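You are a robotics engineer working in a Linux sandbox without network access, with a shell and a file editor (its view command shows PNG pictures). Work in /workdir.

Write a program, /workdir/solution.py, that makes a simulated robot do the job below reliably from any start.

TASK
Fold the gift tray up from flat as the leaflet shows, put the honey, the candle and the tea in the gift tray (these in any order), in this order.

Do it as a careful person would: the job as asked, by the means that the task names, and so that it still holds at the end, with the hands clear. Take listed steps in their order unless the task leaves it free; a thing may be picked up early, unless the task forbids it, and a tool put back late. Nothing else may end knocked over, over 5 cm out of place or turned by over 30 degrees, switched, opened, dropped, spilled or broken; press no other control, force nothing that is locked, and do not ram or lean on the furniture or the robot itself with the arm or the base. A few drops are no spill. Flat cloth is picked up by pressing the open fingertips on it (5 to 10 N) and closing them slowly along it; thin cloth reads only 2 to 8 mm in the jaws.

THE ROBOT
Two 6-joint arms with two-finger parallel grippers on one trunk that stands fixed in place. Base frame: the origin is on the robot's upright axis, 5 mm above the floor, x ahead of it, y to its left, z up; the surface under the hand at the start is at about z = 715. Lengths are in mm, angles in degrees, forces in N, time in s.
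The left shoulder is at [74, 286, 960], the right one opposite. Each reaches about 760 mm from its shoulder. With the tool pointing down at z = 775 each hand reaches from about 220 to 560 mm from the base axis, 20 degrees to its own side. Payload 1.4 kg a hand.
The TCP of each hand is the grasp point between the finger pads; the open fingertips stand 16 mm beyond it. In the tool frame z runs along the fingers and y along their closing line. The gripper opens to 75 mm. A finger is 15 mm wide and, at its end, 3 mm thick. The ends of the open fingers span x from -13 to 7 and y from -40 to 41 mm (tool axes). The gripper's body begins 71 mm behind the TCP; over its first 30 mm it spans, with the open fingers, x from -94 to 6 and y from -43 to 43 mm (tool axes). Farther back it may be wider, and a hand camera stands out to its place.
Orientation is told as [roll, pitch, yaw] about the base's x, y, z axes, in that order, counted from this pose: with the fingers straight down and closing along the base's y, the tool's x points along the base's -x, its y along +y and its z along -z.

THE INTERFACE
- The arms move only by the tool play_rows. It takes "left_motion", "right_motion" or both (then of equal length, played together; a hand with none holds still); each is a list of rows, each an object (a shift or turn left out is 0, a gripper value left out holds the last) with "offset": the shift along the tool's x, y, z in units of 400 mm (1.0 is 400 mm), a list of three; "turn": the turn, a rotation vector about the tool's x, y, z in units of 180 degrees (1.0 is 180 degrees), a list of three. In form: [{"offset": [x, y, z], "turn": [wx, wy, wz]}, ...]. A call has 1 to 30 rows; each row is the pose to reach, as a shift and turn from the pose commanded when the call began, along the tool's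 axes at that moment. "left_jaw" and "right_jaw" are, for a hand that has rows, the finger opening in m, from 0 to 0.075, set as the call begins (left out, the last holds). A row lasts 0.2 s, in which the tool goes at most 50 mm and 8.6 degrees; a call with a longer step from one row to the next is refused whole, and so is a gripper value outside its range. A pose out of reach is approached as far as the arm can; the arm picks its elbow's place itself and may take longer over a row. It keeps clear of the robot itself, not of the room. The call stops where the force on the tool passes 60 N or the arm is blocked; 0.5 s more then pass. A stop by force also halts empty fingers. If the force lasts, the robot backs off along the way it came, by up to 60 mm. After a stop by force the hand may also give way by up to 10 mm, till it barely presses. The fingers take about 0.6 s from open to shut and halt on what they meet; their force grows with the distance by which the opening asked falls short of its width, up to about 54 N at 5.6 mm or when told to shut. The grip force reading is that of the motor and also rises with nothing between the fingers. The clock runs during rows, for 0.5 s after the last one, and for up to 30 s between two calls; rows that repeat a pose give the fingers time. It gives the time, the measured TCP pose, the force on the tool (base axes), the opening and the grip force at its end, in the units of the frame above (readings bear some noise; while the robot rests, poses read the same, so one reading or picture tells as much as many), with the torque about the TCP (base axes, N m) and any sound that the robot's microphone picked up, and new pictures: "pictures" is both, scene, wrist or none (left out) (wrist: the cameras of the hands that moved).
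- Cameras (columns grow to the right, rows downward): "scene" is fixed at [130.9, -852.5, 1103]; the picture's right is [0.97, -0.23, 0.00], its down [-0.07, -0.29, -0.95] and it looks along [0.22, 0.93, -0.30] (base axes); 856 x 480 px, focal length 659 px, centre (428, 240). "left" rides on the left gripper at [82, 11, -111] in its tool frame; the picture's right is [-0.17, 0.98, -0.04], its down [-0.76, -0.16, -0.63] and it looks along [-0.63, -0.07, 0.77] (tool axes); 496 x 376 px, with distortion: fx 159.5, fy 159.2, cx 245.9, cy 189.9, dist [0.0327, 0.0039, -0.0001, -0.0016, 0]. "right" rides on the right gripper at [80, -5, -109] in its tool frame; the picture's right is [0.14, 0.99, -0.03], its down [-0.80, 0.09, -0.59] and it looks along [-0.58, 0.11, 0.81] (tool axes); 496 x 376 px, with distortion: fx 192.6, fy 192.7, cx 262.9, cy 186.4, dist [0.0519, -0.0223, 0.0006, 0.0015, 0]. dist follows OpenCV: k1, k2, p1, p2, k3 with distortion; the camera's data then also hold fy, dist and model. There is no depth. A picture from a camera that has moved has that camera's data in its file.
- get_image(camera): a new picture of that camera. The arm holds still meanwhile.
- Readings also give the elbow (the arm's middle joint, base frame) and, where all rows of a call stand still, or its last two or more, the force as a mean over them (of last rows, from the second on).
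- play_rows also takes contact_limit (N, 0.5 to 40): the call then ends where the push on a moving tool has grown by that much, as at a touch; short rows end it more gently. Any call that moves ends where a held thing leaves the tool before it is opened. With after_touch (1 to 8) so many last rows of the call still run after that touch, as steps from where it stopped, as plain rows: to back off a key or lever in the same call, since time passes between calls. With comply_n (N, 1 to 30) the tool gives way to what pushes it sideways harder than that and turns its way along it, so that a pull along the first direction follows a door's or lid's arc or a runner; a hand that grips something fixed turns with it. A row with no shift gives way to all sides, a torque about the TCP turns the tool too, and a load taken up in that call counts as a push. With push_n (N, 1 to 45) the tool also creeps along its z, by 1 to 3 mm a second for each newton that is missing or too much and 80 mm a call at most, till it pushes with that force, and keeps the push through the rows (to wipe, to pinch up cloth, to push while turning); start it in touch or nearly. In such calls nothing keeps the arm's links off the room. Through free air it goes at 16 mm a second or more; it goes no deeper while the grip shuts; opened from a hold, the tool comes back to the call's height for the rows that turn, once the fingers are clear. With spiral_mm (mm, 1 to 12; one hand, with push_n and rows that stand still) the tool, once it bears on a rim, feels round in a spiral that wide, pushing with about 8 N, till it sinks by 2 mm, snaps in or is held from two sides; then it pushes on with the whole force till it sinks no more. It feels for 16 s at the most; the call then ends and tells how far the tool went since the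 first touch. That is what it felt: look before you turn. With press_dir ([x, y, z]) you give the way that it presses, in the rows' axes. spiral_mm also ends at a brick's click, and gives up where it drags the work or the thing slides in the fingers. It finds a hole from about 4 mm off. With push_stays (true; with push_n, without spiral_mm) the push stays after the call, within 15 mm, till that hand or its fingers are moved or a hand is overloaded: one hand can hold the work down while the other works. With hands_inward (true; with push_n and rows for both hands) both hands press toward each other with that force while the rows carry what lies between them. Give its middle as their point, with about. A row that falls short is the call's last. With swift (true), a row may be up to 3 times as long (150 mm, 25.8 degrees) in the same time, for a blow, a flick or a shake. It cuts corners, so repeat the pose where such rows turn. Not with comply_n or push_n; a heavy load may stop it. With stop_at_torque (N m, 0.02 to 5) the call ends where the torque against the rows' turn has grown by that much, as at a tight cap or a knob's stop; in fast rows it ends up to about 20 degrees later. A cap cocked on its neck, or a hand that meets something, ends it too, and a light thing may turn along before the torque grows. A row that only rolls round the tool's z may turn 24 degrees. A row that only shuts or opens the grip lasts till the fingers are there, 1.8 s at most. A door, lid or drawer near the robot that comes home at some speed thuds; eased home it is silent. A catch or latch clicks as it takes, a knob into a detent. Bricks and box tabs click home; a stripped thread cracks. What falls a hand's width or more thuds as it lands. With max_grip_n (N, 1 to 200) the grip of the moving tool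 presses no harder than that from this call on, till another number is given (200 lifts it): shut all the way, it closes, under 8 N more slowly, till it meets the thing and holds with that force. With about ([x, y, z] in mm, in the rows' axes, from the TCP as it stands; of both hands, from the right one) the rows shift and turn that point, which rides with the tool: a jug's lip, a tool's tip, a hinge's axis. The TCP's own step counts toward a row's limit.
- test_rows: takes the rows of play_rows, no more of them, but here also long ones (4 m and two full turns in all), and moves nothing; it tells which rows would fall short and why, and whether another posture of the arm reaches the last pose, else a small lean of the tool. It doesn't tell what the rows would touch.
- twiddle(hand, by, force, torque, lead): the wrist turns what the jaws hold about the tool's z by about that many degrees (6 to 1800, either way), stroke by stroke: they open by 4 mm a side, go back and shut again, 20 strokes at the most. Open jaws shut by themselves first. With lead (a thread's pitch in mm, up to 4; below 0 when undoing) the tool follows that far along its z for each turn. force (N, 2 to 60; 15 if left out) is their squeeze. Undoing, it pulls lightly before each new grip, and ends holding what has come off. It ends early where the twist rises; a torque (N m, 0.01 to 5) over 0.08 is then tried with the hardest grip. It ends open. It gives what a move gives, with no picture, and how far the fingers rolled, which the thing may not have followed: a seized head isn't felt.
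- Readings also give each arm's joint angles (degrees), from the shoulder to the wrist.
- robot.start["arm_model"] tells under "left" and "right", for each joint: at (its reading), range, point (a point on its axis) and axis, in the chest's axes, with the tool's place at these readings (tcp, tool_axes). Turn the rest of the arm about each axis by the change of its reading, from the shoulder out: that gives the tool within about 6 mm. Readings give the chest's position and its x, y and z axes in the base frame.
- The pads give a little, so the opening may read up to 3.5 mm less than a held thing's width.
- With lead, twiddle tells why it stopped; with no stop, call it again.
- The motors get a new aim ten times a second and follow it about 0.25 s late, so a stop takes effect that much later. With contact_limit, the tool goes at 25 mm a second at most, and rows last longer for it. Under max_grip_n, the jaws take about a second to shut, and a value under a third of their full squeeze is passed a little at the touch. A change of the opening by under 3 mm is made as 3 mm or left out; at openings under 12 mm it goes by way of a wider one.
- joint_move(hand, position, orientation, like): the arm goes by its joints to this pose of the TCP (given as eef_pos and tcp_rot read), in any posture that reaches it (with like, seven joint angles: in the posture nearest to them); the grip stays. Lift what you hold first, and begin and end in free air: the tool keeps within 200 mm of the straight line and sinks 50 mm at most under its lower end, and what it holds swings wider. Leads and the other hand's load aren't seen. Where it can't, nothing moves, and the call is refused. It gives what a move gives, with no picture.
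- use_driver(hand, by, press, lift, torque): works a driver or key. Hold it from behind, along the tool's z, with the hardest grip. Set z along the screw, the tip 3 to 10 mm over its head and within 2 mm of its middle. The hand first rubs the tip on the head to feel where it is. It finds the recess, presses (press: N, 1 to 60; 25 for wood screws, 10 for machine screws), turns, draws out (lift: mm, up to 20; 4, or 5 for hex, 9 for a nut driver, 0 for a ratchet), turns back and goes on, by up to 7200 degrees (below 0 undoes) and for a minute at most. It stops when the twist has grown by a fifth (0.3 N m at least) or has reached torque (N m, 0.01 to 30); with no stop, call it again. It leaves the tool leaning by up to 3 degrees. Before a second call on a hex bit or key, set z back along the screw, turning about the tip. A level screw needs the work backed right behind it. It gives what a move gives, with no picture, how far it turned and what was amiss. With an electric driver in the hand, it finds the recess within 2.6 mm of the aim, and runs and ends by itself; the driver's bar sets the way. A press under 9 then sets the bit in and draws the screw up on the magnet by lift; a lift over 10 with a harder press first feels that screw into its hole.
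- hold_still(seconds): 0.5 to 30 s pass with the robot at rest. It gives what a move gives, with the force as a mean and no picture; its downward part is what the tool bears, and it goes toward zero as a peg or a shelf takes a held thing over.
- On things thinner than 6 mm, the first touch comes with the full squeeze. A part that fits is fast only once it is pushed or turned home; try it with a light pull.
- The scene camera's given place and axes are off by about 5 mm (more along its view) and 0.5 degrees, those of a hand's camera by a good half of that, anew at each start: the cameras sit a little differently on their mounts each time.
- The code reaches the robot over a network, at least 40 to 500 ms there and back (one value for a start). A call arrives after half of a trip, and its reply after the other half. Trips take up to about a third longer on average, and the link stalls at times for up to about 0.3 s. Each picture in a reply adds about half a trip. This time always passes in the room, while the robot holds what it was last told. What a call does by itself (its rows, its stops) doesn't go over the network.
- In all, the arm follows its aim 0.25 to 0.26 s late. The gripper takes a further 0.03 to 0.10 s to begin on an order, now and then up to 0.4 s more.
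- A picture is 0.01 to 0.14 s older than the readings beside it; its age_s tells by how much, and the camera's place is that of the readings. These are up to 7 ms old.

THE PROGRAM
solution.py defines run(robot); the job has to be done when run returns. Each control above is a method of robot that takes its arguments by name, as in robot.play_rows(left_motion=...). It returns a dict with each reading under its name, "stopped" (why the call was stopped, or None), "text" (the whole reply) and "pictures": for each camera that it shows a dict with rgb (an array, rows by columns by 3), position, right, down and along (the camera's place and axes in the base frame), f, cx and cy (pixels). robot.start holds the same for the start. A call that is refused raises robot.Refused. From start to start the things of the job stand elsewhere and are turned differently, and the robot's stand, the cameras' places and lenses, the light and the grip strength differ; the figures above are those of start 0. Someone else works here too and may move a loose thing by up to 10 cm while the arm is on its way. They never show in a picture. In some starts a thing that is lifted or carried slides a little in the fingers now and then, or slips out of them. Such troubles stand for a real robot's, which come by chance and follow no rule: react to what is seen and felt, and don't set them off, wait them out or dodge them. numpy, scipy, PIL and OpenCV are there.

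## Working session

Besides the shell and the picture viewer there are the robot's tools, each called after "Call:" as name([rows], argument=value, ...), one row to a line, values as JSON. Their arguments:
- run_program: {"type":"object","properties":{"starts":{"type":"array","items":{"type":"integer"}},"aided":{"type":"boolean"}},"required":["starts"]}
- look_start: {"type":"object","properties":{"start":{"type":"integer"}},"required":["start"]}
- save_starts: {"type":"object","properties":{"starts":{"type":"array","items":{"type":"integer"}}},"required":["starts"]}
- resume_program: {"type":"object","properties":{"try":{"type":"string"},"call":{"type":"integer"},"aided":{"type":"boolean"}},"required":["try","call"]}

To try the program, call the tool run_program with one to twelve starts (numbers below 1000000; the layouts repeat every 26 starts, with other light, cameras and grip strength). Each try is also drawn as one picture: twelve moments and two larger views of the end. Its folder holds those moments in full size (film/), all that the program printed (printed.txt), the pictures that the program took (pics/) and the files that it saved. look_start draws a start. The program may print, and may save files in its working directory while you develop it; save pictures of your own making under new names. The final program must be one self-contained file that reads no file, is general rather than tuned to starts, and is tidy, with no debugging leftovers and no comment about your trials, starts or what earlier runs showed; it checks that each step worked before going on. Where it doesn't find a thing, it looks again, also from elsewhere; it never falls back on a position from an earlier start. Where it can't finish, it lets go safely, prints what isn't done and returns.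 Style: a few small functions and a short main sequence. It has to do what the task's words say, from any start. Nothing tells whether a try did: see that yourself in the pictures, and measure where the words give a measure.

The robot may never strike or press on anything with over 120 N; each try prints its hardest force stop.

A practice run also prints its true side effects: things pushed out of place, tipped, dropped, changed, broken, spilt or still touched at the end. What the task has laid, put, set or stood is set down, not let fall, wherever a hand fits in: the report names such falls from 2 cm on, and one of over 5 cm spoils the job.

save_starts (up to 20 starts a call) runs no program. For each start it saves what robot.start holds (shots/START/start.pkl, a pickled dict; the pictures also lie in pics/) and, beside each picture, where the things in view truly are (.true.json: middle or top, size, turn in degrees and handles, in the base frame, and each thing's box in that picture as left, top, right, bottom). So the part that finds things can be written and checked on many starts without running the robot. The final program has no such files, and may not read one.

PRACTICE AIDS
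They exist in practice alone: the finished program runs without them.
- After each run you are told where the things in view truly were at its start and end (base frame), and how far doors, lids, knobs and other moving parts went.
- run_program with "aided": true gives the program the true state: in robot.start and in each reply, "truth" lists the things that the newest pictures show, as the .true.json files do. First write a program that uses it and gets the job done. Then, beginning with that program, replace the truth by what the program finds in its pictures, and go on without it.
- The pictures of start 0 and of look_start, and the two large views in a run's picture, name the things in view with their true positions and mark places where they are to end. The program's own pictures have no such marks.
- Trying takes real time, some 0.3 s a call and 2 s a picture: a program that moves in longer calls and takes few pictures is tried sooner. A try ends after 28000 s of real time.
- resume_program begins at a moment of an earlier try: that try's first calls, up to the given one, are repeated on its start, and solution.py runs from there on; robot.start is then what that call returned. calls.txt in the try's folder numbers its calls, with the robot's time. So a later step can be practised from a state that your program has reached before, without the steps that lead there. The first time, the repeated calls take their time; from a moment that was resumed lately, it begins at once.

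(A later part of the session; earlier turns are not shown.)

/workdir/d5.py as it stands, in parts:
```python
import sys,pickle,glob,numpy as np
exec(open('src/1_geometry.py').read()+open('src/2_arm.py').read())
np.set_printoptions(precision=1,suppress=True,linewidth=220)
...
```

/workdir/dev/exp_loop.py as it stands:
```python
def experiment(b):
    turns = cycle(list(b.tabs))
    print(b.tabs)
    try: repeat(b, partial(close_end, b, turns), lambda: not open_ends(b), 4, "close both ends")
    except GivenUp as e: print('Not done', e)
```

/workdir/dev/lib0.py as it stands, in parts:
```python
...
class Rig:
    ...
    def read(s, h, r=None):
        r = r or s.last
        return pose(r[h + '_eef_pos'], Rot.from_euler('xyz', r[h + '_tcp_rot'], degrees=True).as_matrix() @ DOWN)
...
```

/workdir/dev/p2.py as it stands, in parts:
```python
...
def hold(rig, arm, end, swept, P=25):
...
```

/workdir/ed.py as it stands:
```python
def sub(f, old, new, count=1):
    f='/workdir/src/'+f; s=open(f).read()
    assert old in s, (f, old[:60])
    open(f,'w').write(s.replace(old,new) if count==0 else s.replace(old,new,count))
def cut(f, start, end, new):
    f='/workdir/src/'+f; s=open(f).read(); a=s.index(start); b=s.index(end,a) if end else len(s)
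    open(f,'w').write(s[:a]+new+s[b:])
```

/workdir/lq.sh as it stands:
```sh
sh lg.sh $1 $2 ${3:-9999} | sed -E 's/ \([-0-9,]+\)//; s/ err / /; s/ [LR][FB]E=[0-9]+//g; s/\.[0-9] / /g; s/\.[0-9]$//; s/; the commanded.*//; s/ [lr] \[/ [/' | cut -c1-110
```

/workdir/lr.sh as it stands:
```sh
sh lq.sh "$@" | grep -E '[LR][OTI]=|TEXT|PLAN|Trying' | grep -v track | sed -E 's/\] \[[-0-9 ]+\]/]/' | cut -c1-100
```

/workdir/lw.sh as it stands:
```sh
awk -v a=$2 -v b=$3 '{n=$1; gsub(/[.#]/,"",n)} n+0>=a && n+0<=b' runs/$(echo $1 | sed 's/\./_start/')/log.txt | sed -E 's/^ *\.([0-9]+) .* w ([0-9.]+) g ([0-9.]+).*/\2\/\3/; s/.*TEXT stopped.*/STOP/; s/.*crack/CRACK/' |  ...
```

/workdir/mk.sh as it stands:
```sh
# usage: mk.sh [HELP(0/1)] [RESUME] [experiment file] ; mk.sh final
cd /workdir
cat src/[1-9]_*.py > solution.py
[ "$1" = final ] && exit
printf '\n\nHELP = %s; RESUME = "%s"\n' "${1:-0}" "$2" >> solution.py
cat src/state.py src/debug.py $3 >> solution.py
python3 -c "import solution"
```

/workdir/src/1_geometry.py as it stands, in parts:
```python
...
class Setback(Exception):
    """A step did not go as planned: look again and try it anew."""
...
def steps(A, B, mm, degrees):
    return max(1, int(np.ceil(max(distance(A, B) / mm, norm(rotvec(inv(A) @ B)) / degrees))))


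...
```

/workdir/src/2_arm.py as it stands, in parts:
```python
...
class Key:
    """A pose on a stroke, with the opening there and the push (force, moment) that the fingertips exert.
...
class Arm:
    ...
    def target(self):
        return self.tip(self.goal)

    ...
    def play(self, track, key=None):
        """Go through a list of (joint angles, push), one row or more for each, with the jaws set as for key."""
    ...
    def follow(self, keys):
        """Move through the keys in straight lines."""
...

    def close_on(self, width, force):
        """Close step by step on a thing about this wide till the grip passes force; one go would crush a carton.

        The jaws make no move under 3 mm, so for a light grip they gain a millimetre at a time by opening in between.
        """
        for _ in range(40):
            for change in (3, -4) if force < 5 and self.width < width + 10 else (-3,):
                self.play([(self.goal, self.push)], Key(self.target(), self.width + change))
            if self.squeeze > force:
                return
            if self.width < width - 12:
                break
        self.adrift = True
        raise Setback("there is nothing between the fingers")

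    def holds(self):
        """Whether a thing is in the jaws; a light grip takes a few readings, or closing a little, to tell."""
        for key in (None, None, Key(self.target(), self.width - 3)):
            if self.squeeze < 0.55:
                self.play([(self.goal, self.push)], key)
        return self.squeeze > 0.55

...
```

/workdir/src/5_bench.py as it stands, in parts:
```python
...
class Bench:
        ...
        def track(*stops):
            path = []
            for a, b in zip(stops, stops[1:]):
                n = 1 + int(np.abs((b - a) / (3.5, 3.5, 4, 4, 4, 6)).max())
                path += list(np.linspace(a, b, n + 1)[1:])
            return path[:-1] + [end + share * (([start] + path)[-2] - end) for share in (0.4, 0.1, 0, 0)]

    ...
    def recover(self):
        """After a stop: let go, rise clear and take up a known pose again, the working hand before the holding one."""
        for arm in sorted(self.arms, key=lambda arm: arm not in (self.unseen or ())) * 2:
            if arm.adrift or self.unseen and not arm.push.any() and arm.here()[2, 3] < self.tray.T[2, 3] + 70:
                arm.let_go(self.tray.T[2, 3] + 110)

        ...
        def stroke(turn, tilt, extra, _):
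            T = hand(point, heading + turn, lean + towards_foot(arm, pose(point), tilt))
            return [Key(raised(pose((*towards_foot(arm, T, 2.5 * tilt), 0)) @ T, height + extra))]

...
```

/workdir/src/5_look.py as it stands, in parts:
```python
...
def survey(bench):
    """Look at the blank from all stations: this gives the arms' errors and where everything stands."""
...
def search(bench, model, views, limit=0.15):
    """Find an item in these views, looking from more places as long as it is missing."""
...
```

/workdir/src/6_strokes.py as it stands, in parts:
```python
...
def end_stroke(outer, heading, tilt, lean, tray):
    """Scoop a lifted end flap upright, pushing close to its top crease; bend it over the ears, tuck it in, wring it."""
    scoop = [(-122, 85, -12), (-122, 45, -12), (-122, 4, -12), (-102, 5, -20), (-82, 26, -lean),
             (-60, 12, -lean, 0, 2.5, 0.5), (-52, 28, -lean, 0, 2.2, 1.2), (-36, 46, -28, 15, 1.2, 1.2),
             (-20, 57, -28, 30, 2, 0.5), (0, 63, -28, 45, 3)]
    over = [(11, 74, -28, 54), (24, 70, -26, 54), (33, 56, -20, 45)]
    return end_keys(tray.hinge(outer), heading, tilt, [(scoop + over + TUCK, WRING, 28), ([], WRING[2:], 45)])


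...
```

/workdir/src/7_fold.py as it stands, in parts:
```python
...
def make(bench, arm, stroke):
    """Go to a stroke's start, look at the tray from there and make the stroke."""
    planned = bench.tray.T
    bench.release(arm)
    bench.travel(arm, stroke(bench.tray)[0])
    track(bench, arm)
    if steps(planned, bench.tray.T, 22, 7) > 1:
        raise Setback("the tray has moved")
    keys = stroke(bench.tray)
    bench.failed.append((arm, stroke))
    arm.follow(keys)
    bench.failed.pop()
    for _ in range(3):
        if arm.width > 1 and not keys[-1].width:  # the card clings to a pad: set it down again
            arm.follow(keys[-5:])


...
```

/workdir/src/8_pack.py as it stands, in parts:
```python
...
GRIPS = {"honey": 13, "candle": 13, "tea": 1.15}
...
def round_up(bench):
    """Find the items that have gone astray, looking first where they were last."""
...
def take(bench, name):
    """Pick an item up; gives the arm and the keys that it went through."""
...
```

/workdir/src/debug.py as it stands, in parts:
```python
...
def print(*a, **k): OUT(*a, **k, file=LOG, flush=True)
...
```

```bash
cd /workdir && cat > g23.py <<'EOF'
import sys,re,glob,os
for d in sorted(glob.glob('runs/*_start*')):
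    if not os.path.exists(d+'/log.txt') or int(d[5:8])<int(sys.argv[1]): continue
    L=open(d+'/log.txt').read().split('\n')
    for k in [k for k,l in enumerate(L) if re.match(r'#\d+ refit True tea',l)]:
        seq=[]
        for l in L[k+1:k+90]:
            if 'crack' in l: seq.append('CRACK')
            if 'TEXT stopped' in l: seq.append('STOP')
            if 'track' in l or 'refit' in l or 'STEP' in l: break
            m=re.search(r' w ([\d.]+) g ([\d.]+)',l)
            if m: seq.append((float(m[1]),float(m[2])))
        j=[n for n,s in enumerate(seq) if type(s)==str or (s[1]>0.35 and s[0]>5)]
        if j and len(seq)>12:
            s=seq[j[0]:]; s=[x for i,x in enumerate(s) if type(x)==str or x[1]>0.35]
            print(d[5:].replace('_start','.'),' '.join(x if type(x)==str else '%.1f/%.1f'%x for x in s[:6]))
EOF
python3 g23.py 103; grep -h '^GRIP tea' runs/1*/log.txt | wc -l; grep '^GRIP tea' runs/1*/log.txt | sed 's#runs/##; s#_start#.#; s#/log.txt:GRIP tea##' | tail -32 | cut -c1-150
```

```text
122.43 42.0/3.9 42.0/3.2 42.0/3.4
122.52 37.8/7.3 37.8/7.1 37.8/6.9
122.53 41.5/10.3 41.5/9.9 41.5/9.3
122.54 STOP 39.0/40.3 39.0/40.3 39.0/40.2 39.0/40.6
122.55 42.9/1.7 STOP 41.0/2.4 41.0/2.4 41.0/2.2 41.0/2.1
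122.56 40.3/6.5 40.3/6.5 40.3/6.2
122.58 39.3/4.7 39.3/4.6 39.3/4.2
122.59 40.6/6.2 40.6/7.1 40.3/4.3
122.60 39.4/3.9 39.4/4.1 39.4/4.5
124.67 37.2/1.5 CRACK STOP 27.8/10.4 27.8/10.4 27.8/10.4
125.18 41.6/0.9 41.2/2.3 41.2/2.4 41.2/3.2 41.2/2.4 41.2/2.4
125.18 42.1/0.4 41.6/0.9 41.9/1.1 41.2/2.4 41.2/2.1 41.2/2.3
125.18 40.9/3.2 40.9/3.3 40.9/3.1 40.9/3.1 40.9/3.3 40.9/3.7
125.18 40.7/4.2 40.7/4.3 40.7/4.2 40.7/4.6 40.7/4.3 40.7/4.3
125.18 41.4/0.8 40.2/7.6 40.2/8.3 40.2/7.6 41.4/1.2 CRACK
125.54 47.1/0.5 42.8/3.1 42.8/3.4 42.8/3.1 42.8/3.0 42.8/3.4
125.54 42.2/7.7 42.2/8.1 42.2/7.9 42.2/7.6 42.2/8.1 42.2/8.2
125.54 43.1/0.4 39.3/39.5 39.3/39.8 39.3/39.6 39.3/39.4 39.3/39.8
125.54 53.6/0.5 44.6/0.6 42.0/2.1 42.0/1.2 42.0/1.1 42.0/1.1
125.54 42.2/0.9 41.6/3.0 41.4/2.8 41.4/2.9 41.4/3.2 41.4/2.8
125.54 41.8/0.5 41.4/3.5 41.4/3.1 41.4/3.5 41.6/1.3 STOP
125.67 36.7/4.7 36.7/4.0 36.7/4.4 36.7/4.9 36.7/4.0 36.7/4.6
125.67 36.9/1.6 36.7/3.6 36.7/3.6 36.7/3.3 36.7/3.5 36.7/3.6
125.67 36.4/4.6 36.4/4.5 36.4/5.0 36.4/4.5 36.4/4.5 36.4/4.7
125.67 37.7/0.9 37.2/2.7 37.2/3.1 37.2/2.6 37.2/3.0 37.2/3.1
125.67 37.4/1.7 36.4/5.9 36.4/5.9 36.4/6.3 36.4/5.8 36.4/5.9
125.67 37.2/1.8 36.1/6.7 36.1/6.4 36.1/6.4 37.2/1.2 STOP
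125.7 39.8/3.1 39.8/3.1 39.8/3.1 39.8/3.4 39.8/3.1 39.8/2.7
125.7 70.8/0.4 STOP 37.8/7.9 37.8/7.9 37.8/7.8 37.8/8.1
125.7 39.1/1.3 37.8/7.2 37.8/7.7 37.8/7.2 37.8/7.4 37.8/7.7
125.7 70.8/1.1 38.5/3.8 38.5/3.4 38.5/4.2 38.5/3.6 38.5/3.4
125.7 38.3/4.2 38.3/5.1 38.3/5.0 38.3/4.9 38.3/5.1 38.3/5.1
125.7 38.8/2.0 38.8/2.2 38.8/2.5 39.0/1.5 STOP 37.4/2.3
127.18 57.7/0.4 57.0/1.5 56.6/2.7 56.6/2.9 56.6/2.5 56.6/2.4
127.18 52.2/1.7 52.2/1.7 52.2/1.8 52.2/1.1 52.2/1.8 52.4/1.4
127.18 52.2/1.0 51.8/3.0 51.8/3.2 51.8/2.6 51.8/2.6 51.8/3.1
127.18 41.9/0.4 41.4/2.6 41.4/2.8 41.2/2.2 41.4/1.9 41.4/2.5
127.54 42.6/2.2 42.6/3.4 42.6/2.9 42.6/2.9 42.6/2.2 42.8/1.5
127.54 43.5/0.5 42.8/0.5 42.6/4.2 42.6/3.9 42.6/4.3 42.6/4.0
127.54 42.8/1.6 42.8/1.8 42.8/1.6 42.8/0.7 42.8/1.9 43.9/0.4
127.54 46.5/0.6 43.5/0.6 42.9/1.8 42.9/2.1 42.9/1.6 42.9/1.7
127.67 37.4/1.6 37.4/2.1 37.4/1.4 37.4/1.5 37.2/1.1 39.3/0.6
127.67 36.9/1.4 STOP 35.1/7.8 35.1/7.8 35.1/8.7 35.1/8.5
127.67 32.0/0.5 STOP 29.9/8.0 29.9/8.0 29.9/7.9 29.9/8.1
127.67 16.6/58.2
132.76 43.5/0.6 41.4/0.6 40.5/0.4 40.2/4.0 40.2/3.5 40.2/3.5
132.79 47.5/0.4 42.7/0.7 CRACK STOP 36.7/0.6 STOP
10
127.18 est 56.9 w 56.6 g 2.9 then 56.6 2.4 z -5.8 56.4/3.5 56.4/2.7 56.8/2.0 52.0/2.6 51.8/3.3 51.8/3.4 51.8/2.9
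127.18 est 56.9 w 52.2 g 1.7 then 52.2 1.1 z -5.5 52.0/2.4 51.8/2.8 52.2/2.5 52.0/2.4 52.2/1.6 52.7/1.7 52.2/2.0
127.18 est 56.9 w 51.8 g 3.2 then 51.8 2.6 z -5.1 51.8/2.9 52.2/1.7 51.8/2.5 52.2/2.1 52.4/1.6 52.0/1.9 51.8/2.9
127.18 est 40.0 w 41.4 g 2.8 then 41.4 1.9 z -4.8 41.2/2.6 41.4/2.2 41.2/2.9 41.4/1.6 41.2/2.6 41.4/2.0 41.2/2.8
127.54 est 40.1 w 42.6 g 3.4 then 42.6 2.9 z -8.1 42.6/3.9 42.8/2.0 42.6/3.3 42.6/4.0 42.6/4.0 42.6/3.6 42.6/4.0
127.54 est 40.1 w 42.6 g 3.9 then 42.6 4.0 z -7.2 42.8/1.9 42.6/3.6 42.6/4.0 42.8/2.1 42.6/3.4 42.6/4.0 42.6/4.1
127.54 est 40.1 w 42.8 g 1.8 then 42.8 0.7 z -7.1 42.6/3.4 42.6/4.1 42.6/3.7 42.6/3.7 42.6/3.6 42.6/4.4 42.6/4.2
127.54 est 40.1 w 42.9 g 2.1 then 42.9 1.7 z -7.6 42.6/3.7 42.6/3.7 42.6/3.8 42.8/2.4 42.6/3.4 42.8/1.6 42.6/3.8
127.67 est 39.7 w 37.4 g 2.1 then 37.4 1.5 z -7.3 36.9/2.2 37.2/1.7 36.9/2.8 36.9/2.1 36.7/3.5 36.9/1.9 36.7/3.1
127.67 est 39.7 w 35.1 g 8.7 then 35.1 7.6 z -6.2 35.9/3.3 29.1/10.2 30.4/1.8 29.1/11.3 30.4/1.9 29.1/10.3 30.4/1.8
```

```bash
cd /workdir && PYTHONPATH=. python3 - <<'EOF'
from ed import *
cut('2_arm.py','''        The jaws make no move under 3 mm, so for a light''','''                self.play([(self.goal, self.push)], Key(self.target(), self.width + change))''','''        The jaws make no move under 3 mm, so for a light grip they feel their way in finer steps by opening in between.
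        From the first faint touch they go straight to a steady hold, since they snatch at what they barely hold.
        """
        for _ in range(80):
            fine = (3, -5 if self.squeeze > 0.35 else -3.45)
            for change in fine if force < 5 and self.width < width + 9 else (-3,):
''')
sub('6_strokes.py','''(-102, 5, -20), (-82, 26, -lean),
''','''(-102, 5, -20), (-82, 26, -lean), (-67, 37, -lean),
''')
sub('7_fold.py','''    track(bench, arm)
    if steps(planned, bench.tray.T, 22, 7) > 1:
        raise Setback("the tray has moved")
    keys = stroke(bench.tray)
    bench.failed.append((arm, stroke))
''','''    bench.failed.append((arm, stroke))
    track(bench, arm)
    if steps(planned, bench.tray.T, 22, 7) > 1:
        bench.failed.pop()
        raise Setback("the tray has moved")
    keys = stroke(bench.tray)
''')
EOF
cat > dev/exp_tea6.py <<'EOF'
def experiment(b):
    b.recover(); survey(b)
    for name in ['tea'] * 3:
        try:
            round_up(b); arm, pick = take(b, name); held = pick[-1]; w, g = arm.width, arm.squeeze
            out = ['GRIP %s est %.1f %.1f/%.1f' % (name, held.width, w, g)]
            arm.follow([Key(pick[-2].T, held.width, load=held.load)])
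            for k in range(11):
                arm.play([(arm.goal, arm.push)], Key(arm.target(), arm.width + 3 + 0.13 * k)); arm.close_on(held.width, GRIPS[name]); out.append('%.1f/%.1f' % (arm.width, arm.squeeze))
            print(*out); arm.follow(pick[-2::-1]); b.things[name] = b.astray.pop(name)
        except Setback as e:
            print('Trying', e); b.recover()
EOF
sh mk.sh 0 "" dev/exp_tea6.py
```

```text
(no output)
```

Call:
run_program(starts=[79,67,7], aided=true)

```text
start 79: the program ran to its end; ended at 810 s after 551 calls; force stops 0; side effects: none; picture: runs/137_start79/film.png
truly, at the start (base frame, mm): gift tray middle [331.0, 6.0, 728.0], turned -126.0 degrees; honey middle [536.0, 274.0, 757.0], turned 123.0 degrees; gift tray inside top [334.0, 3.0, 729.0], turned -126.0 degrees; candle middle [203.0, -351.0, 762.0], turned 82.0 degrees; tea middle [441.0, -353.0, 762.0], turned 138.0 degrees; gift tray right back ear middle [328.0, -153.0, 728.0], turned to 0.0 degrees (shut 90.0, open 0.0); gift tray front wall middle [256.0, 61.0, 728.0], turned to 0.0 degrees (shut 90.0, open 0.0); gift tray right wall top middle [236.0, -123.0, 728.0], turned to 0.0 degrees (shut 90.0, open 0.0); gift tray right outer wall middle [254.0, -99.0, 728.0], turned to 0.0 degrees (shut 90.0, open 0.0); gift tray right inner wall middle [219.0, -147.0, 728.0], turned to 0.0 degrees (shut 90.0, open 0.0); gift tray left front ear middle [333.0, 164.0, 728.0], turned to 0.0 degrees (shut 90.0, open 0.0); gift tray back wall middle [406.0, -50.0, 728.0], turned to 0.0 degrees (shut 90.0, open 0.0); gift tray right front ear middle [180.0, -44.0, 728.0], turned to 0.0 degrees (shut 90.0, open 0.0); gift tray left outer wall middle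 [408.0, 110.0, 728.0], turned to 0.0 degrees (shut 90.0, open 0.0); gift tray left wall top middle [425.0, 134.0, 728.0], turned to 0.0 degrees (shut 90.0, open 0.0); gift tray left inner wall middle [443.0, 158.0, 728.0], turned to 0.0 degrees (shut 90.0, open 0.0)
truly, at the end (base frame, mm): gift tray middle [331.0, 6.0, 728.0], turned -126.0 degrees; honey middle [536.0, 274.0, 757.0], turned 123.0 degrees; gift tray inside top [334.0, 3.0, 729.0], turned -126.0 degrees; candle middle [203.0, -351.0, 762.0], turned 82.0 degrees; tea middle [440.0, -354.0, 762.0], turned 138.0 degrees; gift tray right back ear middle [328.0, -153.0, 728.0], turned to 0.0 degrees (shut 90.0, open 0.0); gift tray left front ear middle [333.0, 164.0, 728.0], turned to 0.0 degrees (shut 90.0, open 0.0); gift tray left inner wall middle [443.0, 158.0, 728.0], turned to 0.0 degrees (shut 90.0, open 0.0); gift tray right inner wall middle [219.0, -147.0, 728.0], turned to 0.0 degrees (shut 90.0, open 0.0); gift tray left wall top middle [425.0, 134.0, 728.0], turned to 0.0 degrees (shut 90.0, open 0.0); gift tray right wall top middle [236.0, -123.0, 728.0], turned to 0.0 degrees (shut 90.0, open 0.0); gift tray back wall middle [406.0, -50.0, 728.0], turned to 0.0 degrees (shut 90.0, open 0.0); gift tray right outer wall middle [254.0, -99.0, 728.0], turned to 0.0 degrees (shut 90.0, open 0.0); gift tray left outer wall middle [408.0, 110.0, 728.0], turned to 0.0 degrees (shut 90.0, open 0.0); gift tray front wall middle [256.0, 61.0, 728.0], turned to 0.0 degrees (shut 90.0, open 0.0); gift tray left back ear middle [481.0, 56.0, 728.0], turned to 0.0 degrees (shut 90.0, open 0.0)
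truly, parts that move: gift tray right back ear turns from 90 (shut) to 0 (open) degrees: 0 at the start, 0 to 0 on the way, 0 at the end; gift tray front wall turns from 90 (shut) to 0 (open) degrees: 0 at the start, 0 to 0 on the way, 0 at the end; gift tray right wall top turns from 90 (shut) to 0 (open) degrees: 0 at the start, 0 to 0 on the way, 0 at the end; gift tray right outer wall turns from 90 (shut) to 0 (open) degrees: 0 at the start, 0 to 0 on the way, 0 at the end; gift tray right inner wall turns from 90 (shut) to 0 (open) degrees: 0 at the start, 0 to 0 on the way, 0 at the end; gift tray left front ear turns from 90 (shut) to 0 (open) degrees: 0 at the start, 0 to 0 on the way, 0 at the end; gift tray back wall turns from 90 (shut) to 0 (open) degrees: 0 at the start, 0 to 0 on the way, 0 at the end; gift tray right front ear turns from 90 (shut) to 0 (open) degrees: 0 at the start, 0 to 0 on the way, 0 at the end
Trying there is nothing between the fingers
Trying there is nothing between the fingers
Trying there is nothing between the fingers
END calls 551 time 810.3 cpu 33

start 67: the program ran to its end; ended at 782 s after 555 calls; force stops 0; side effects: none; picture: runs/137_start67/film.png
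truly, at the start (base frame, mm): gift tray middle [394.0, 14.0, 712.0], turned 54.0 degrees; honey middle [486.0, 307.0, 742.0], turned 12.0 degrees; gift tray inside top [391.0, 17.0, 714.0], turned 54.0 degrees; candle middle [384.0, -331.0, 744.0], turned 59.0 degrees; tea middle [428.0, -244.0, 746.0], turned 23.0 degrees; gift tray left front ear middle [391.0, -145.0, 712.0], turned to 0.0 degrees (shut 90.0, open 0.0); gift tray left inner wall middle [282.0, -138.0, 712.0], turned to 0.0 degrees (shut 90.0, open 0.0); gift tray left wall top middle [299.0, -115.0, 712.0], turned to 0.0 degrees (shut 90.0, open 0.0); gift tray left outer wall middle [317.0, -91.0, 712.0], turned to 0.0 degrees (shut 90.0, open 0.0); gift tray back wall middle [319.0, 69.0, 712.0], turned to 0.0 degrees (shut 90.0, open 0.0); gift tray right back ear middle [396.0, 173.0, 712.0], turned to 0.0 degrees (shut 90.0, open 0.0); gift tray left back ear middle [243.0, -36.0, 712.0], turned to 0.0 degrees (shut 90.0, open 0.0); gift tray front wall middle [469.0, -41.0, 712.0], turned to 0.0 degrees (shut 90.0, open 0.0); gift tray right outer wall middle [471.0, 119.0, 712.0], turned to 0.0 degrees (shut 90.0, open 0.0); gift tray right wall top middle [488.0, 143.0, 712.0], turned to 0.0 degrees (shut 90.0, open 0.0); gift tray right inner wall middle [506.0, 167.0, 712.0], turned to 0.0 degrees (shut 90.0, open 0.0)
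truly, at the end (base frame, mm): gift tray middle [394.0, 14.0, 712.0], turned 54.0 degrees; honey middle [486.0, 307.0, 742.0], turned 12.0 degrees; gift tray inside top [391.0, 17.0, 714.0], turned 54.0 degrees; candle middle [384.0, -331.0, 744.0], turned 59.0 degrees; tea middle [428.0, -244.0, 746.0], turned 23.0 degrees; gift tray left front ear middle [391.0, -145.0, 712.0], turned to 0.0 degrees (shut 90.0, open 0.0); gift tray left inner wall middle [282.0, -138.0, 712.0], turned to 0.0 degrees (shut 90.0, open 0.0); gift tray left wall top middle [299.0, -115.0, 712.0], turned to 0.0 degrees (shut 90.0, open 0.0); gift tray left outer wall middle [317.0, -91.0, 712.0], turned to 0.0 degrees (shut 90.0, open 0.0); gift tray front wall middle [469.0, -41.0, 712.0], turned to 0.0 degrees (shut 90.0, open 0.0); gift tray right back ear middle [396.0, 173.0, 712.0], turned to 0.0 degrees (shut 90.0, open 0.0); gift tray left back ear middle [243.0, -36.0, 712.0], turned to 0.0 degrees (shut 90.0, open 0.0); gift tray back wall middle [319.0, 69.0, 712.0], turned to 0.0 degrees (shut 90.0, open 0.0); gift tray right inner wall middle [506.0, 167.0, 712.0], turned to 0.0 degrees (shut 90.0, open 0.0); gift tray right wall top middle [488.0, 143.0, 712.0], turned to 0.0 degrees (shut 90.0, open 0.0); gift tray right front ear middle [544.0, 64.0, 712.0], turned to 0.0 degrees (shut 90.0, open 0.0)
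truly, parts that move: gift tray left front ear turns from 90 (shut) to 0 (open) degrees: 0 at the start, 0 to 0 on the way, 0 at the end; gift tray left inner wall turns from 90 (shut) to 0 (open) degrees: 0 at the start, 0 to 0 on the way, 0 at the end; gift tray left wall top turns from 90 (shut) to 0 (open) degrees: 0 at the start, 0 to 0 on the way, 0 at the end; gift tray left outer wall turns from 90 (shut) to 0 (open) degrees: 0 at the start, 0 to 0 on the way, 0 at the end; gift tray back wall turns from 90 (shut) to 0 (open) degrees: 0 at the start, 0 to 0 on the way, 0 at the end; gift tray right back ear turns from 90 (shut) to 0 (open) degrees: 0 at the start, 0 to 0 on the way, 0 at the end; gift tray left back ear turns from 90 (shut) to 0 (open) degrees: 0 at the start, 0 to 0 on the way, 0 at the end; gift tray front wall turns from 90 (shut) to 0 (open) degrees: 0 at the start, 0 to 0 on the way, 0 at the end
Trying there is nothing between the fingers
Trying there is nothing between the fingers
Trying there is nothing between the fingers
END calls 555 time 782.0 cpu 34

start 7: the program ran to its end; ended at 751 s after 555 calls; force stops 0; side effects: none; picture: runs/137_start7/film.png
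truly, at the start (base frame, mm): gift tray middle [457.0, 69.0, 728.0], turned -84.0 degrees; honey middle [421.0, 461.0, 755.0], turned -155.0 degrees; gift tray inside top [461.0, 70.0, 729.0], turned -84.0 degrees; candle middle [599.0, -89.0, 759.0], turned -139.0 degrees; tea middle [526.0, -249.0, 763.0], turned 121.0 degrees; gift tray left front ear middle [353.0, 189.0, 728.0], turned to 0.0 degrees (shut 90.0, open 0.0); gift tray left outer wall middle [445.0, 199.0, 728.0], turned to 0.0 degrees (shut 90.0, open 0.0); gift tray left wall top middle [442.0, 228.0, 728.0], turned to 0.0 degrees (shut 90.0, open 0.0); gift tray left inner wall middle [439.0, 258.0, 728.0], turned to 0.0 degrees (shut 90.0, open 0.0); gift tray front wall middle [365.0, 60.0, 728.0], turned to 0.0 degrees (shut 90.0, open 0.0); gift tray left back ear middle [536.0, 207.0, 728.0], turned to 0.0 degrees (shut 90.0, open 0.0); gift tray back wall middle [550.0, 78.0, 728.0], turned to 0.0 degrees (shut 90.0, open 0.0); gift tray right front ear middle [379.0, -69.0, 728.0], turned to 0.0 degrees (shut 90.0, open 0.0); gift tray right outer wall middle [470.0, -60.0, 728.0], turned to 0.0 degrees (shut 90.0, open 0.0); gift tray right wall top middle [473.0, -90.0, 728.0], turned to 0.0 degrees (shut 90.0, open 0.0); leaflet middle [701.0, 144.0, 846.0], turned -76.0 degrees
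truly, at the end (base frame, mm): gift tray middle [457.0, 69.0, 728.0], turned -84.0 degrees; honey middle [421.0, 461.0, 755.0], turned -155.0 degrees; gift tray inside top [461.0, 70.0, 729.0], turned -84.0 degrees; candle middle [599.0, -89.0, 759.0], turned -139.0 degrees; tea middle [526.0, -249.0, 763.0], turned 121.0 degrees; gift tray right inner wall middle [476.0, -119.0, 728.0], turned to 0.0 degrees (shut 90.0, open 0.0); gift tray right wall top middle [473.0, -90.0, 728.0], turned to 0.0 degrees (shut 90.0, open 0.0); gift tray right outer wall middle [470.0, -60.0, 728.0], turned to 0.0 degrees (shut 90.0, open 0.0); gift tray right back ear middle [561.0, -51.0, 728.0], turned to 0.0 degrees (shut 90.0, open 0.0); gift tray right front ear middle [379.0, -69.0, 728.0], turned to 0.0 degrees (shut 90.0, open 0.0); gift tray left front ear middle [353.0, 189.0, 728.0], turned to 0.0 degrees (shut 90.0, open 0.0); gift tray left inner wall middle [439.0, 258.0, 728.0], turned to 0.0 degrees (shut 90.0, open 0.0); gift tray left wall top middle [442.0, 228.0, 728.0], turned to 0.0 degrees (shut 90.0, open 0.0); gift tray left outer wall middle [445.0, 199.0, 728.0], turned to 0.0 degrees (shut 90.0, open 0.0); gift tray back wall middle [550.0, 78.0, 728.0], turned to 0.0 degrees (shut 90.0, open 0.0); gift tray left back ear middle [536.0, 207.0, 728.0], turned to 0.0 degrees (shut 90.0, open 0.0)
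truly, parts that move: gift tray left front ear turns from 90 (shut) to 0 (open) degrees: 0 at the start, 0 to 0 on the way, 0 at the end; gift tray left outer wall turns from 90 (shut) to 0 (open) degrees: 0 at the start, 0 to 0 on the way, 0 at the end; gift tray left wall top turns from 90 (shut) to 0 (open) degrees: 0 at the start, 0 to 0 on the way, 0 at the end; gift tray left inner wall turns from 90 (shut) to 0 (open) degrees: 0 at the start, 0 to 0 on the way, 0 at the end; gift tray front wall turns from 90 (shut) to 0 (open) degrees: 0 at the start, 0 to 0 on the way, 0 at the end; gift tray left back ear turns from 90 (shut) to 0 (open) degrees: 0 at the start, 0 to 0 on the way, 0 at the end; gift tray back wall turns from 90 (shut) to 0 (open) degrees: 0 at the start, 0 to 0 on the way, 0 at the end; gift tray right front ear turns from 90 (shut) to 0 (open) degrees: 0 at the start, 0 to 0 on the way, 0 at the end
Trying there is nothing between the fingers
Trying there is nothing between the fingers
Trying there is nothing between the fingers
END calls 555 time 751.1 cpu 35
```

```bash
cd /workdir && sh lw.sh 137.79 66 110; sh lw.sh 137.7 70 100
```

```text
49.4/0.1 46.2/0.1 49.4/0.0 46.2/0.2 49.4/0.2 46.2/0.1 49.4/0.1 46.2/0.1 49.4/0.1 46.2/0.3 49.4/0.1 46.2/0.1 49.4/0.0 46.2/0.0 49.4/0.0 46.2/0.0 49.4/0.1 46.2/0.0 49.4/0.1 46.2/0.1 49.4/0.1 46.2/0.1 49.4/0.0 46.2/0.1 49.4/0.1 46.2/0.0 49.4/0.0 46.2/0.0 49.4/0.1 46.2/0.1 49.4/0.1 46.2/0.1 49.4/0.1 46.2/0.0 49.4/0.1 46.2/0.0 49.4/0.0 46.2/0.0 49.4/0.1 46.2/0.1 49.4/0.0 46.2/0.0 49.4/0.0 46.2/0.0 49.4/0.0 
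47.3/0.1 50.3/0.2 47.3/0.1 50.3/0.0 47.3/0.1 50.3/0.0 47.3/0.0 50.3/0.1 47.3/0.1 50.3/0.1 47.3/0.0 50.3/0.0 47.3/0.0 50.3/0.0 47.3/0.1 50.3/0.0 47.3/0.1 50.3/0.0 47.3/0.2 50.3/0.1 47.3/0.0 50.3/0.1 47.3/0.0 50.3/0.0 47.3/0.1 50.3/0.1 47.3/0.0 50.3/0.1 47.3/0.0 50.3/0.0 47.3/0.1 
```

```bash
cd /workdir && PYTHONPATH=. python3 - <<'EOF'
from ed import *
cut('2_arm.py','''        for _ in range(80):''','''    def holds(self):''','''        order = self.width
        while order > width - 14:
            if force < 5 and order < width + 9:
                order -= 1.7 if self.squeeze > 0.35 else 0.5
                self.set_jaws(max(self.width + 3, order + 3.5))
            else:
                order = min(order - 0.5, self.width - 3)
            self.set_jaws(order)
            if self.squeeze > force:
                return
        self.adrift = True
        raise Setback("there is nothing between the fingers")

''')
sub('2_arm.py','''    def close_on(self, width, force):''','''    def set_jaws(self, width):
        self.play([(self.goal, self.push)], Key(self.target(), width))

    def close_on(self, width, force):''')
EOF
sh mk.sh 0 "" dev/exp_tea6.py
```

```text
(no output)
```

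Call:
run_program(starts=[79,67], aided=true)

```text
start 79: the program ran to its end; ended at 938 s after 652 calls; force stops 0; side effects: gift tea broken; picture: runs/138_start79/film.png
truly, at the start (base frame, mm): gift tray middle [331.0, 6.0, 728.0], turned -126.0 degrees; honey middle [536.0, 274.0, 757.0], turned 123.0 degrees; gift tray inside top [334.0, 3.0, 729.0], turned -126.0 degrees; candle middle [203.0, -351.0, 762.0], turned 82.0 degrees; tea middle [441.0, -353.0, 762.0], turned 138.0 degrees; gift tray right back ear middle [328.0, -153.0, 728.0], turned to 0.0 degrees (shut 90.0, open 0.0); gift tray front wall middle [256.0, 61.0, 728.0], turned to 0.0 degrees (shut 90.0, open 0.0); gift tray right wall top middle [236.0, -123.0, 728.0], turned to 0.0 degrees (shut 90.0, open 0.0); gift tray right outer wall middle [254.0, -99.0, 728.0], turned to 0.0 degrees (shut 90.0, open 0.0); gift tray right inner wall middle [219.0, -147.0, 728.0], turned to 0.0 degrees (shut 90.0, open 0.0); gift tray left front ear middle [333.0, 164.0, 728.0], turned to 0.0 degrees (shut 90.0, open 0.0); gift tray back wall middle [406.0, -50.0, 728.0], turned to 0.0 degrees (shut 90.0, open 0.0); gift tray right front ear middle [180.0, -44.0, 728.0], turned to 0.0 degrees (shut 90.0, open 0.0); gift tray left outer wall middle [408.0, 110.0, 728.0], turned to 0.0 degrees (shut 90.0, open 0.0); gift tray left wall top middle [425.0, 134.0, 728.0], turned to 0.0 degrees (shut 90.0, open 0.0); gift tray left inner wall middle [443.0, 158.0, 728.0], turned to 0.0 degrees (shut 90.0, open 0.0)
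truly, at the end (base frame, mm): gift tray middle [331.0, 6.0, 728.0], turned -126.0 degrees; honey middle [536.0, 274.0, 757.0], turned 123.0 degrees; gift tray inside top [334.0, 3.0, 729.0], turned -126.0 degrees; candle middle [203.0, -351.0, 762.0], turned 82.0 degrees; tea middle [434.0, -349.0, 762.0], turned 138.0 degrees; gift tray right back ear middle [328.0, -153.0, 728.0], turned to 0.0 degrees (shut 90.0, open 0.0); gift tray left front ear middle [333.0, 164.0, 728.0], turned to 0.0 degrees (shut 90.0, open 0.0); gift tray left inner wall middle [443.0, 158.0, 728.0], turned to 0.0 degrees (shut 90.0, open 0.0); gift tray right inner wall middle [219.0, -147.0, 728.0], turned to 0.0 degrees (shut 90.0, open 0.0); gift tray left wall top middle [425.0, 134.0, 728.0], turned to 0.0 degrees (shut 90.0, open 0.0); gift tray right wall top middle [236.0, -123.0, 728.0], turned to 0.0 degrees (shut 90.0, open 0.0); gift tray back wall middle [406.0, -50.0, 728.0], turned to 0.0 degrees (shut 90.0, open 0.0); gift tray right outer wall middle [254.0, -99.0, 728.0], turned to 0.0 degrees (shut 90.0, open 0.0); gift tray left outer wall middle [408.0, 110.0, 728.0], turned to 0.0 degrees (shut 90.0, open 0.0); gift tray front wall middle [256.0, 61.0, 728.0], turned to 0.0 degrees (shut 90.0, open 0.0); gift tray left back ear middle [481.0, 56.0, 728.0], turned to 0.0 degrees (shut 90.0, open 0.0)
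truly, parts that move: gift tray right back ear turns from 90 (shut) to 0 (open) degrees: 0 at the start, 0 to 0 on the way, 0 at the end; gift tray front wall turns from 90 (shut) to 0 (open) degrees: 0 at the start, 0 to 0 on the way, 0 at the end; gift tray right wall top turns from 90 (shut) to 0 (open) degrees: 0 at the start, 0 to 0 on the way, 0 at the end; gift tray right outer wall turns from 90 (shut) to 0 (open) degrees: 0 at the start, 0 to 0 on the way, 0 at the end; gift tray right inner wall turns from 90 (shut) to 0 (open) degrees: 0 at the start, 0 to 0 on the way, 0 at the end; gift tray left front ear turns from 90 (shut) to 0 (open) degrees: 0 at the start, 0 to 0 on the way, 0 at the end; gift tray back wall turns from 90 (shut) to 0 (open) degrees: 0 at the start, 0 to 0 on the way, 0 at the end; gift tray right front ear turns from 90 (shut) to 0 (open) degrees: 0 at the start, 0 to 0 on the way, 0 at the end
END calls 652 time 937.7 cpu 29

start 67: the program ran to its end; ended at 964 s after 699 calls; force stops 0; side effects: none; picture: runs/138_start67/film.png
truly, at the start (base frame, mm): gift tray middle [394.0, 14.0, 712.0], turned 54.0 degrees; honey middle [486.0, 307.0, 742.0], turned 12.0 degrees; gift tray inside top [391.0, 17.0, 714.0], turned 54.0 degrees; candle middle [384.0, -331.0, 744.0], turned 59.0 degrees; tea middle [428.0, -244.0, 746.0], turned 23.0 degrees; gift tray left front ear middle [391.0, -145.0, 712.0], turned to 0.0 degrees (shut 90.0, open 0.0); gift tray left inner wall middle [282.0, -138.0, 712.0], turned to 0.0 degrees (shut 90.0, open 0.0); gift tray left wall top middle [299.0, -115.0, 712.0], turned to 0.0 degrees (shut 90.0, open 0.0); gift tray left outer wall middle [317.0, -91.0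, 712.0], turned to 0.0 degrees (shut 90.0, open 0.0); gift tray back wall middle [319.0, 69.0, 712.0], turned to 0.0 degrees (shut 90.0, open 0.0); gift tray right back ear middle [396.0, 173.0, 712.0], turned to 0.0 degrees (shut 90.0, open 0.0); gift tray left back ear middle [243.0, -36.0, 712.0], turned to 0.0 degrees (shut 90.0, open 0.0); gift tray front wall middle [469.0, -41.0, 712.0], turned to 0.0 degrees (shut 90.0, open 0.0); gift tray right outer wall middle [471.0, 119.0, 712.0], turned to 0.0 degrees (shut 90.0, open 0.0); gift tray right wall top middle [488.0, 143.0, 712.0], turned to 0.0 degrees (shut 90.0, open 0.0); gift tray right inner wall middle [506.0, 167.0, 712.0], turned to 0.0 degrees (shut 90.0, open 0.0)
truly, at the end (base frame, mm): gift tray middle [394.0, 14.0, 712.0], turned 54.0 degrees; honey middle [486.0, 307.0, 742.0], turned 12.0 degrees; gift tray inside top [391.0, 17.0, 714.0], turned 54.0 degrees; candle middle [384.0, -331.0, 744.0], turned 59.0 degrees; tea middle [421.0, -246.0, 746.0], turned 19.0 degrees; gift tray left front ear middle [391.0, -145.0, 712.0], turned to 0.0 degrees (shut 90.0, open 0.0); gift tray left inner wall middle [282.0, -138.0, 712.0], turned to 0.0 degrees (shut 90.0, open 0.0); gift tray left wall top middle [299.0, -115.0, 712.0], turned to 0.0 degrees (shut 90.0, open 0.0); gift tray left outer wall middle [317.0, -91.0, 712.0], turned to 0.0 degrees (shut 90.0, open 0.0); gift tray front wall middle [469.0, -41.0, 712.0], turned to 0.0 degrees (shut 90.0, open 0.0); gift tray right back ear middle [396.0, 173.0, 712.0], turned to 0.0 degrees (shut 90.0, open 0.0); gift tray left back ear middle [243.0, -36.0, 712.0], turned to 0.0 degrees (shut 90.0, open 0.0); gift tray back wall middle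 [319.0, 69.0, 712.0], turned to 0.0 degrees (shut 90.0, open 0.0); gift tray right inner wall middle [506.0, 167.0, 712.0], turned to 0.0 degrees (shut 90.0, open 0.0); gift tray right wall top middle [488.0, 143.0, 712.0], turned to 0.0 degrees (shut 90.0, open 0.0); gift tray right outer wall middle [471.0, 119.0, 712.0], turned to 0.0 degrees (shut 90.0, open 0.0)
truly, parts that move: gift tray left front ear turns from 90 (shut) to 0 (open) degrees: 0 at the start, 0 to 0 on the way, 0 at the end; gift tray left inner wall turns from 90 (shut) to 0 (open) degrees: 0 at the start, 0 to 0 on the way, 0 at the end; gift tray left wall top turns from 90 (shut) to 0 (open) degrees: 0 at the start, 0 to 0 on the way, 0 at the end; gift tray left outer wall turns from 90 (shut) to 0 (open) degrees: 0 at the start, 0 to 0 on the way, 0 at the end; gift tray back wall turns from 90 (shut) to 0 (open) degrees: 0 at the start, 0 to 0 on the way, 0 at the end; gift tray right back ear turns from 90 (shut) to 0 (open) degrees: 0 at the start, 0 to 0 on the way, 0 at the end; gift tray left back ear turns from 90 (shut) to 0 (open) degrees: 0 at the start, 0 to 0 on the way, 0 at the end; gift tray front wall turns from 90 (shut) to 0 (open) degrees: 0 at the start, 0 to 0 on the way, 0 at the end
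END calls 699 time 964.2 cpu 32
```

```bash
cd /workdir && cat > g24.py <<'EOF'
import sys,re
for run in sys.argv[1:]:
    seq=[];prev=99;flag=''
    for l in open('runs/%s/log.txt'%run.replace('.','_start')):
        if 'crack' in l: flag+='C'
        if 'TEXT stopped' in l: flag+='S'
        m=re.search(r' w ([\d.]+) g ([\d.]+)',l)
        if m and l.startswith('   .'):
            w,g=float(m[1]),float(m[2])
            if w<prev-2 and 5<w<60: seq.append((w,g,flag))
            prev=w;flag=''
    print(run,' | '.join(' '.join('%.1f'%s[1]+s[2] for s in seq[i-2:i])+' %.1f@%.1f%s'%(g,w,f) for i,(w,g,f) in enumerate(seq) if g>1.15 or f))
EOF
python3 g24.py 138.79 138.67
```

```text
138.79 0.2 0.6 5.4@41.6 | 0.0 0.7 5.1@41.6 | 0.2 0.5 5.3@41.6 | 0.0 0.9 5.1@41.6 | 0.1 0.1 1.3@42.7 | 0.1 0.1 2.1@42.1 | 0.0 0.9 6.0@41.3 | 0.0 0.9 9.0@41.0S | 0.1 0.1 1.4@42.4 | 0.0 0.1 1.8@42.7 | 0.1 0.0 1.4@42.7 | 0.1 0.1 2.4@42.1 | 0.1 0.1 1.2@42.4 | 0.0 0.9 9.6@40.8S | 0.1 0.0 2.1@42.1 | 0.1 0.1 1.7@42.4 | 0.0 0.6 8.7@41.0 | 0.2 0.0 2.3@42.4 | 0.1 0.0 1.9@42.4 | 0.1 0.8 8.9@41.0 | 0.0 0.0 2.4@42.4 | 0.1 0.2 2.2@42.7 | 0.3 0.2 1.9@42.1 | 0.1 0.0 2.3@42.4 | 0.0 0.5 9.2@41.0 | 0.0 0.0 1.4@42.1 | 0.1 0.9 5.7@41.3 | 0.0 0.6 8.6@40.8S | 0.1 0.1 1.5@42.1 | 0.0 0.1 1.3@42.4 | 0.1 0.7 5.3@41.3 | 0.0 1.0 5.0@41.6 | 0.0 0.2 2.6@42.1 | 0.0 0.1 1.4@42.4 | 0.1 1.1 10.0@40.8S | 0.0 0.1 0.0@41.9C | 0.0 0.8 5.4@35.9
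138.67 0.0 0.1 1.3@37.2 | 0.1 0.0 2.6@36.9 | 0.1 0.2 1.3@37.2 | 0.0 0.1 1.2@37.2 | 0.0 0.4 5.3@36.4 | 0.0 0.7 8.2@35.4 | 0.1 0.0 2.6@36.9 | 0.0 0.5 8.2@35.1 | 0.0 0.0 2.4@36.7 | 0.1 0.8 5.1@35.6 | 0.1 0.4 8.6@34.8 | 0.0 0.0 3.1@36.4 | 0.0 1.1 5.6@35.4 | 0.1 0.0 2.0@35.6 | 0.1 0.1 1.4@35.9 | 0.2 0.7 6.0@35.1 | 0.2 0.8 5.1@35.1 | 0.0 0.9 5.5@35.1 | 0.1 1.0 4.5@35.1 | 0.0 0.7 4.6@35.1 | 0.0 0.4 5.1@35.1 | 0.1 0.3 2.5@35.6 | 0.1 0.1 2.8@36.1 | 0.1 0.0 1.5@36.4 | 0.0 0.7 5.2@35.4 | 0.1 0.4 9.3@34.3 | 0.1 0.0 3.2@35.9 | 0.0 0.0 1.2@35.9 | 0.0 0.4 5.3@34.8 | 0.0 0.1 1.3@35.9 | 0.0 0.2 2.0@35.4 | 0.0 0.0 2.2@35.9 | 0.0 0.9 8.9@34.1 | 0.1 0.1 2.2@35.4 | 0.0 1.0 5.2@34.6 | 0.1 1.0 9.4@33.8S
```

```bash
cd /workdir && sh lr.sh 132.76 530 560 | cut -c1-170; sh mk.sh 0 132_start76/s512 dev/exp_loop.py; grep -n "STEP" runs/132_start76/log.txt | sed -n 15,22p
```

```text
#530 t1077 PLAN 0 l hold_stroke [] + 1 r end_stroke ['right outer', -90, 0, 28]
 .549 [0 -193 24] F [0 0 -2] w 0 g 41 RO=3 RT=41 RI=2
 .550 [0 -184 19] F [0 -13 10] w 0 g 40 RT=48 RI=5
 .551 [-1 -157 28] F [5 -4 0] w 0 g 41 RO=2 RT=82 RI=10
 .552 [-2 -151 38] F [3 -3 -2] w 14 g 0 RO=17 RT=91 RI=7
 .553 [-1 -137 50] F [4 -3 -1] w 29 g 0 RO=30 RT=95
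 .554 [-1 -118 54] F [4 -3 0] w 44 g 1 RO=22 RT=96 RI=6
 .555 [-2 -118 61] F [1 0 -2] w 54 g 0 RT=83 RI=5
 .556 [-1 -110 57] F [4 -2 0] w 54 g 0 RT=96
 .557 [-1 -101 47] F [2 -3 1] w 45 g 0 RO=27 RT=114 RI=7
 .558 [-1 -102 40] F [-5 -5 3] w 45 g 1 RO=23 RT=117
 .559 [-1 -106 30] F [-5 -4 4] w 42 g 1 RO=15 RT=121
 .560 [-1 -113 19] F [-1 -2 4] w 28 g 2 RO=7 RT=136 RI=6
357:#338 t730 STEP right back ear
426:#403 t844 STEP left outer
451:#426 t883 STEP left outer
501:#473 t958 STEP right outer
531:#501 t1013 STEP right outer
544:#512 t1035 STEP right outer
614:#579 t1152 STEP right outer
643:#606 t1204 STEP right outer
```

Call:
resume_program(try="132_start76", call=512, aided=true)

```text
start 76: the program ran to its end; ended at 1162 s after 75 calls; force stops 0; side effects: none; picture: runs/139_start76/film.png
truly, at the start (base frame, mm): gift tray middle [474.0, -68.0, 731.0], turned -85.0 degrees; honey middle [364.0, 234.0, 761.0], turned -4.0 degrees; gift tray inside top [478.0, -67.0, 732.0], turned -85.0 degrees; candle middle [730.0, -282.0, 764.0], turned 67.0 degrees; tea middle [376.0, -318.0, 769.0], turned -57.0 degrees; gift tray left front ear middle [371.0, 53.0, 731.0], turned to 0.0 degrees (shut 90.0, open 0.0); gift tray front wall middle [381.0, -76.0, 731.0], turned to 0.0 degrees (shut 90.0, open 0.0); gift tray right front ear middle [394.0, -205.0, 731.0], turned to 0.0 degrees (shut 90.0, open 0.0); gift tray left outer wall middle [463.0, 62.0, 731.0], turned to 0.0 degrees (shut 90.0, open 0.0); gift tray left wall top middle [460.0, 91.0, 731.0], turned to 0.0 degrees (shut 90.0, open 0.0); gift tray left inner wall middle [457.0, 121.0, 731.0], turned to 0.0 degrees (shut 90.0, open 0.0); gift tray right wall top middle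 [489.0, -227.0, 731.0], turned to 0.0 degrees (shut 90.0, open 0.0); gift tray right inner wall middle [491.0, -256.0, 731.0], turned to 0.0 degrees (shut 90.0, open 0.0); gift tray right outer wall middle [486.0, -197.0, 731.0], turned to 0.0 degrees (shut 90.0, open 0.0); gift tray left back ear middle [554.0, 69.0, 731.0], turned to 0.0 degrees (shut 90.0, open 0.0); gift tray right back ear middle [577.0, -189.0, 731.0], turned to 0.0 degrees (shut 90.0, open 0.0)
truly, at the end (base frame, mm): gift tray middle [415.0, -42.0, 731.0], turned -77.0 degrees; honey middle [364.0, 234.0, 761.0], turned -4.0 degrees; gift tray inside top [418.0, -41.0, 732.0], turned -77.0 degrees; candle middle [730.0, -282.0, 764.0], turned 67.0 degrees; tea middle [376.0, -318.0, 769.0], turned -57.0 degrees; gift tray left wall top middle [392.0, 56.0, 784.0], turned to 82.3 degrees (shut 90.0, open 0.0); gift tray right wall top middle [437.0, -139.0, 784.0], turned to 82.9 degrees (shut 90.0, open 0.0); gift tray left inner wall middle [393.0, 52.0, 759.0], turned to 96.8 degrees (shut 90.0, open 0.0); gift tray left outer wall middle [391.0, 59.0, 758.0], turned to 89.5 degrees (shut 90.0, open 0.0); gift tray left front ear middle [356.0, 48.0, 756.0], turned to 89.6 degrees (shut 90.0, open 0.0); gift tray right inner wall middle [436.0, -136.0, 759.0], turned to 96.3 degrees (shut 90.0, open 0.0); gift tray right outer wall middle [438.0, -143.0, 758.0], turned to 89.5 degrees (shut 90.0, open 0.0); gift tray right front ear middle [401.0, -148.0, 756.0], turned to 89.6 degrees (shut 90.0, open 0.0); gift tray right back ear middle [474.0, -131.0, 757.0], turned to 89.6 degrees (shut 90.0, open 0.0); gift tray front wall middle [350.0, -57.0, 758.0], turned to 89.7 degrees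 (shut 90.0, open 0.0); gift tray back wall middle [480.0, -27.0, 758.0], turned to 88.9 degrees (shut 90.0, open 0.0)
truly, parts that move: gift tray left front ear turns from 90 (shut) to 0 (open) degrees: 0 at the start, -33.7 to 153.3 on the way, 89.6 at the end; gift tray front wall turns from 90 (shut) to 0 (open) degrees: 0 at the start, 0 to 148.1 on the way, 89.7 at the end; gift tray right front ear turns from 90 (shut) to 0 (open) degrees: 0 at the start, -27.7 to 152.3 on the way, 89.6 at the end; gift tray left outer wall turns from 90 (shut) to 0 (open) degrees: 0 at the start, 0 to 90.6 on the way, 89.5 at the end; gift tray left wall top turns from 90 (shut) to 0 (open) degrees: 0 at the start, 0 to 99.3 on the way, 82.3 at the end; gift tray left inner wall turns from 90 (shut) to 0 (open) degrees: 0 at the start, 0 to 108.3 on the way, 96.8 at the end; gift tray right wall top turns from 90 (shut) to 0 (open) degrees: 0 at the start, 0 to 99.9 on the way, 82.9 at the end; gift tray right inner wall turns from 90 (shut) to 0 (open) degrees: 0 at the start, -1.5 to 111.2 on the way, 96.3 at the end
END calls 587 time 1162.0 cpu 13
```

```bash
cd /workdir && sh lr.sh 139.76 528 590 | cut -c1-120 | head -16; sh mk.sh final; awk 'length>120' solution.py; python3 -c "import solution"; cp -r src src_bak_0920
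```

```text
#530 t1076 PLAN 0 l hold_stroke [] + 1 r end_stroke ['right outer', -90, 0, 28]
 .551 [1 -192 25] F [1 -1 -2] w 0 g 41 RO=2 RT=43 RI=3
 .552 [1 -175 38] F [3 -2 -1] w 0 g 41 RO=5 RT=55 RI=6
 .553 [0 -162 15] F [0 -4 2] w 0 g 41 RT=63 RI=8
 .554 [-1 -159 24] F [3 -7 -2] w 0 g 41 RO=15 RT=57 RI=5
 .555 [-1 -155 39] F [4 -5 -1] w 14 g 0 FW=89 RO=35 RT=55 RI=4
 .556 [-1 -136 52] F [3 -3 -1] w 29 g 0 RO=65 RT=47 RI=3
 .557 [0 -115 55] F [4 -2 -2] w 44 g 0 RO=88 RT=43
 .558 [0 -114 64] F [0 0 -1] w 53 g 0 RO=84 RT=42 RI=2
 .559 [1 -104 60] F [5 -2 0] w 53 g 0 RO=90 RT=48 RI=3
 .560 [0 -95 52] F [-1 -2 4] w 44 g 0 RT=67 RI=7
 .561 [1 -88 43] F [-4 -2 3] w 44 g 0 RT=87 RI=8
 .562 [1 -84 31] F [-4 -1 4] w 41 g 0 RT=99 RI=18
#563 TEXT stopped in row 2 (right hand): the held thing left the tool
 .564 [1 -91 24] F [-1 0 7] w 26 g 1 RI=45
 .565 [-1 -94 14] F [-5 -2 0] w 39 g 2 RI=53
```

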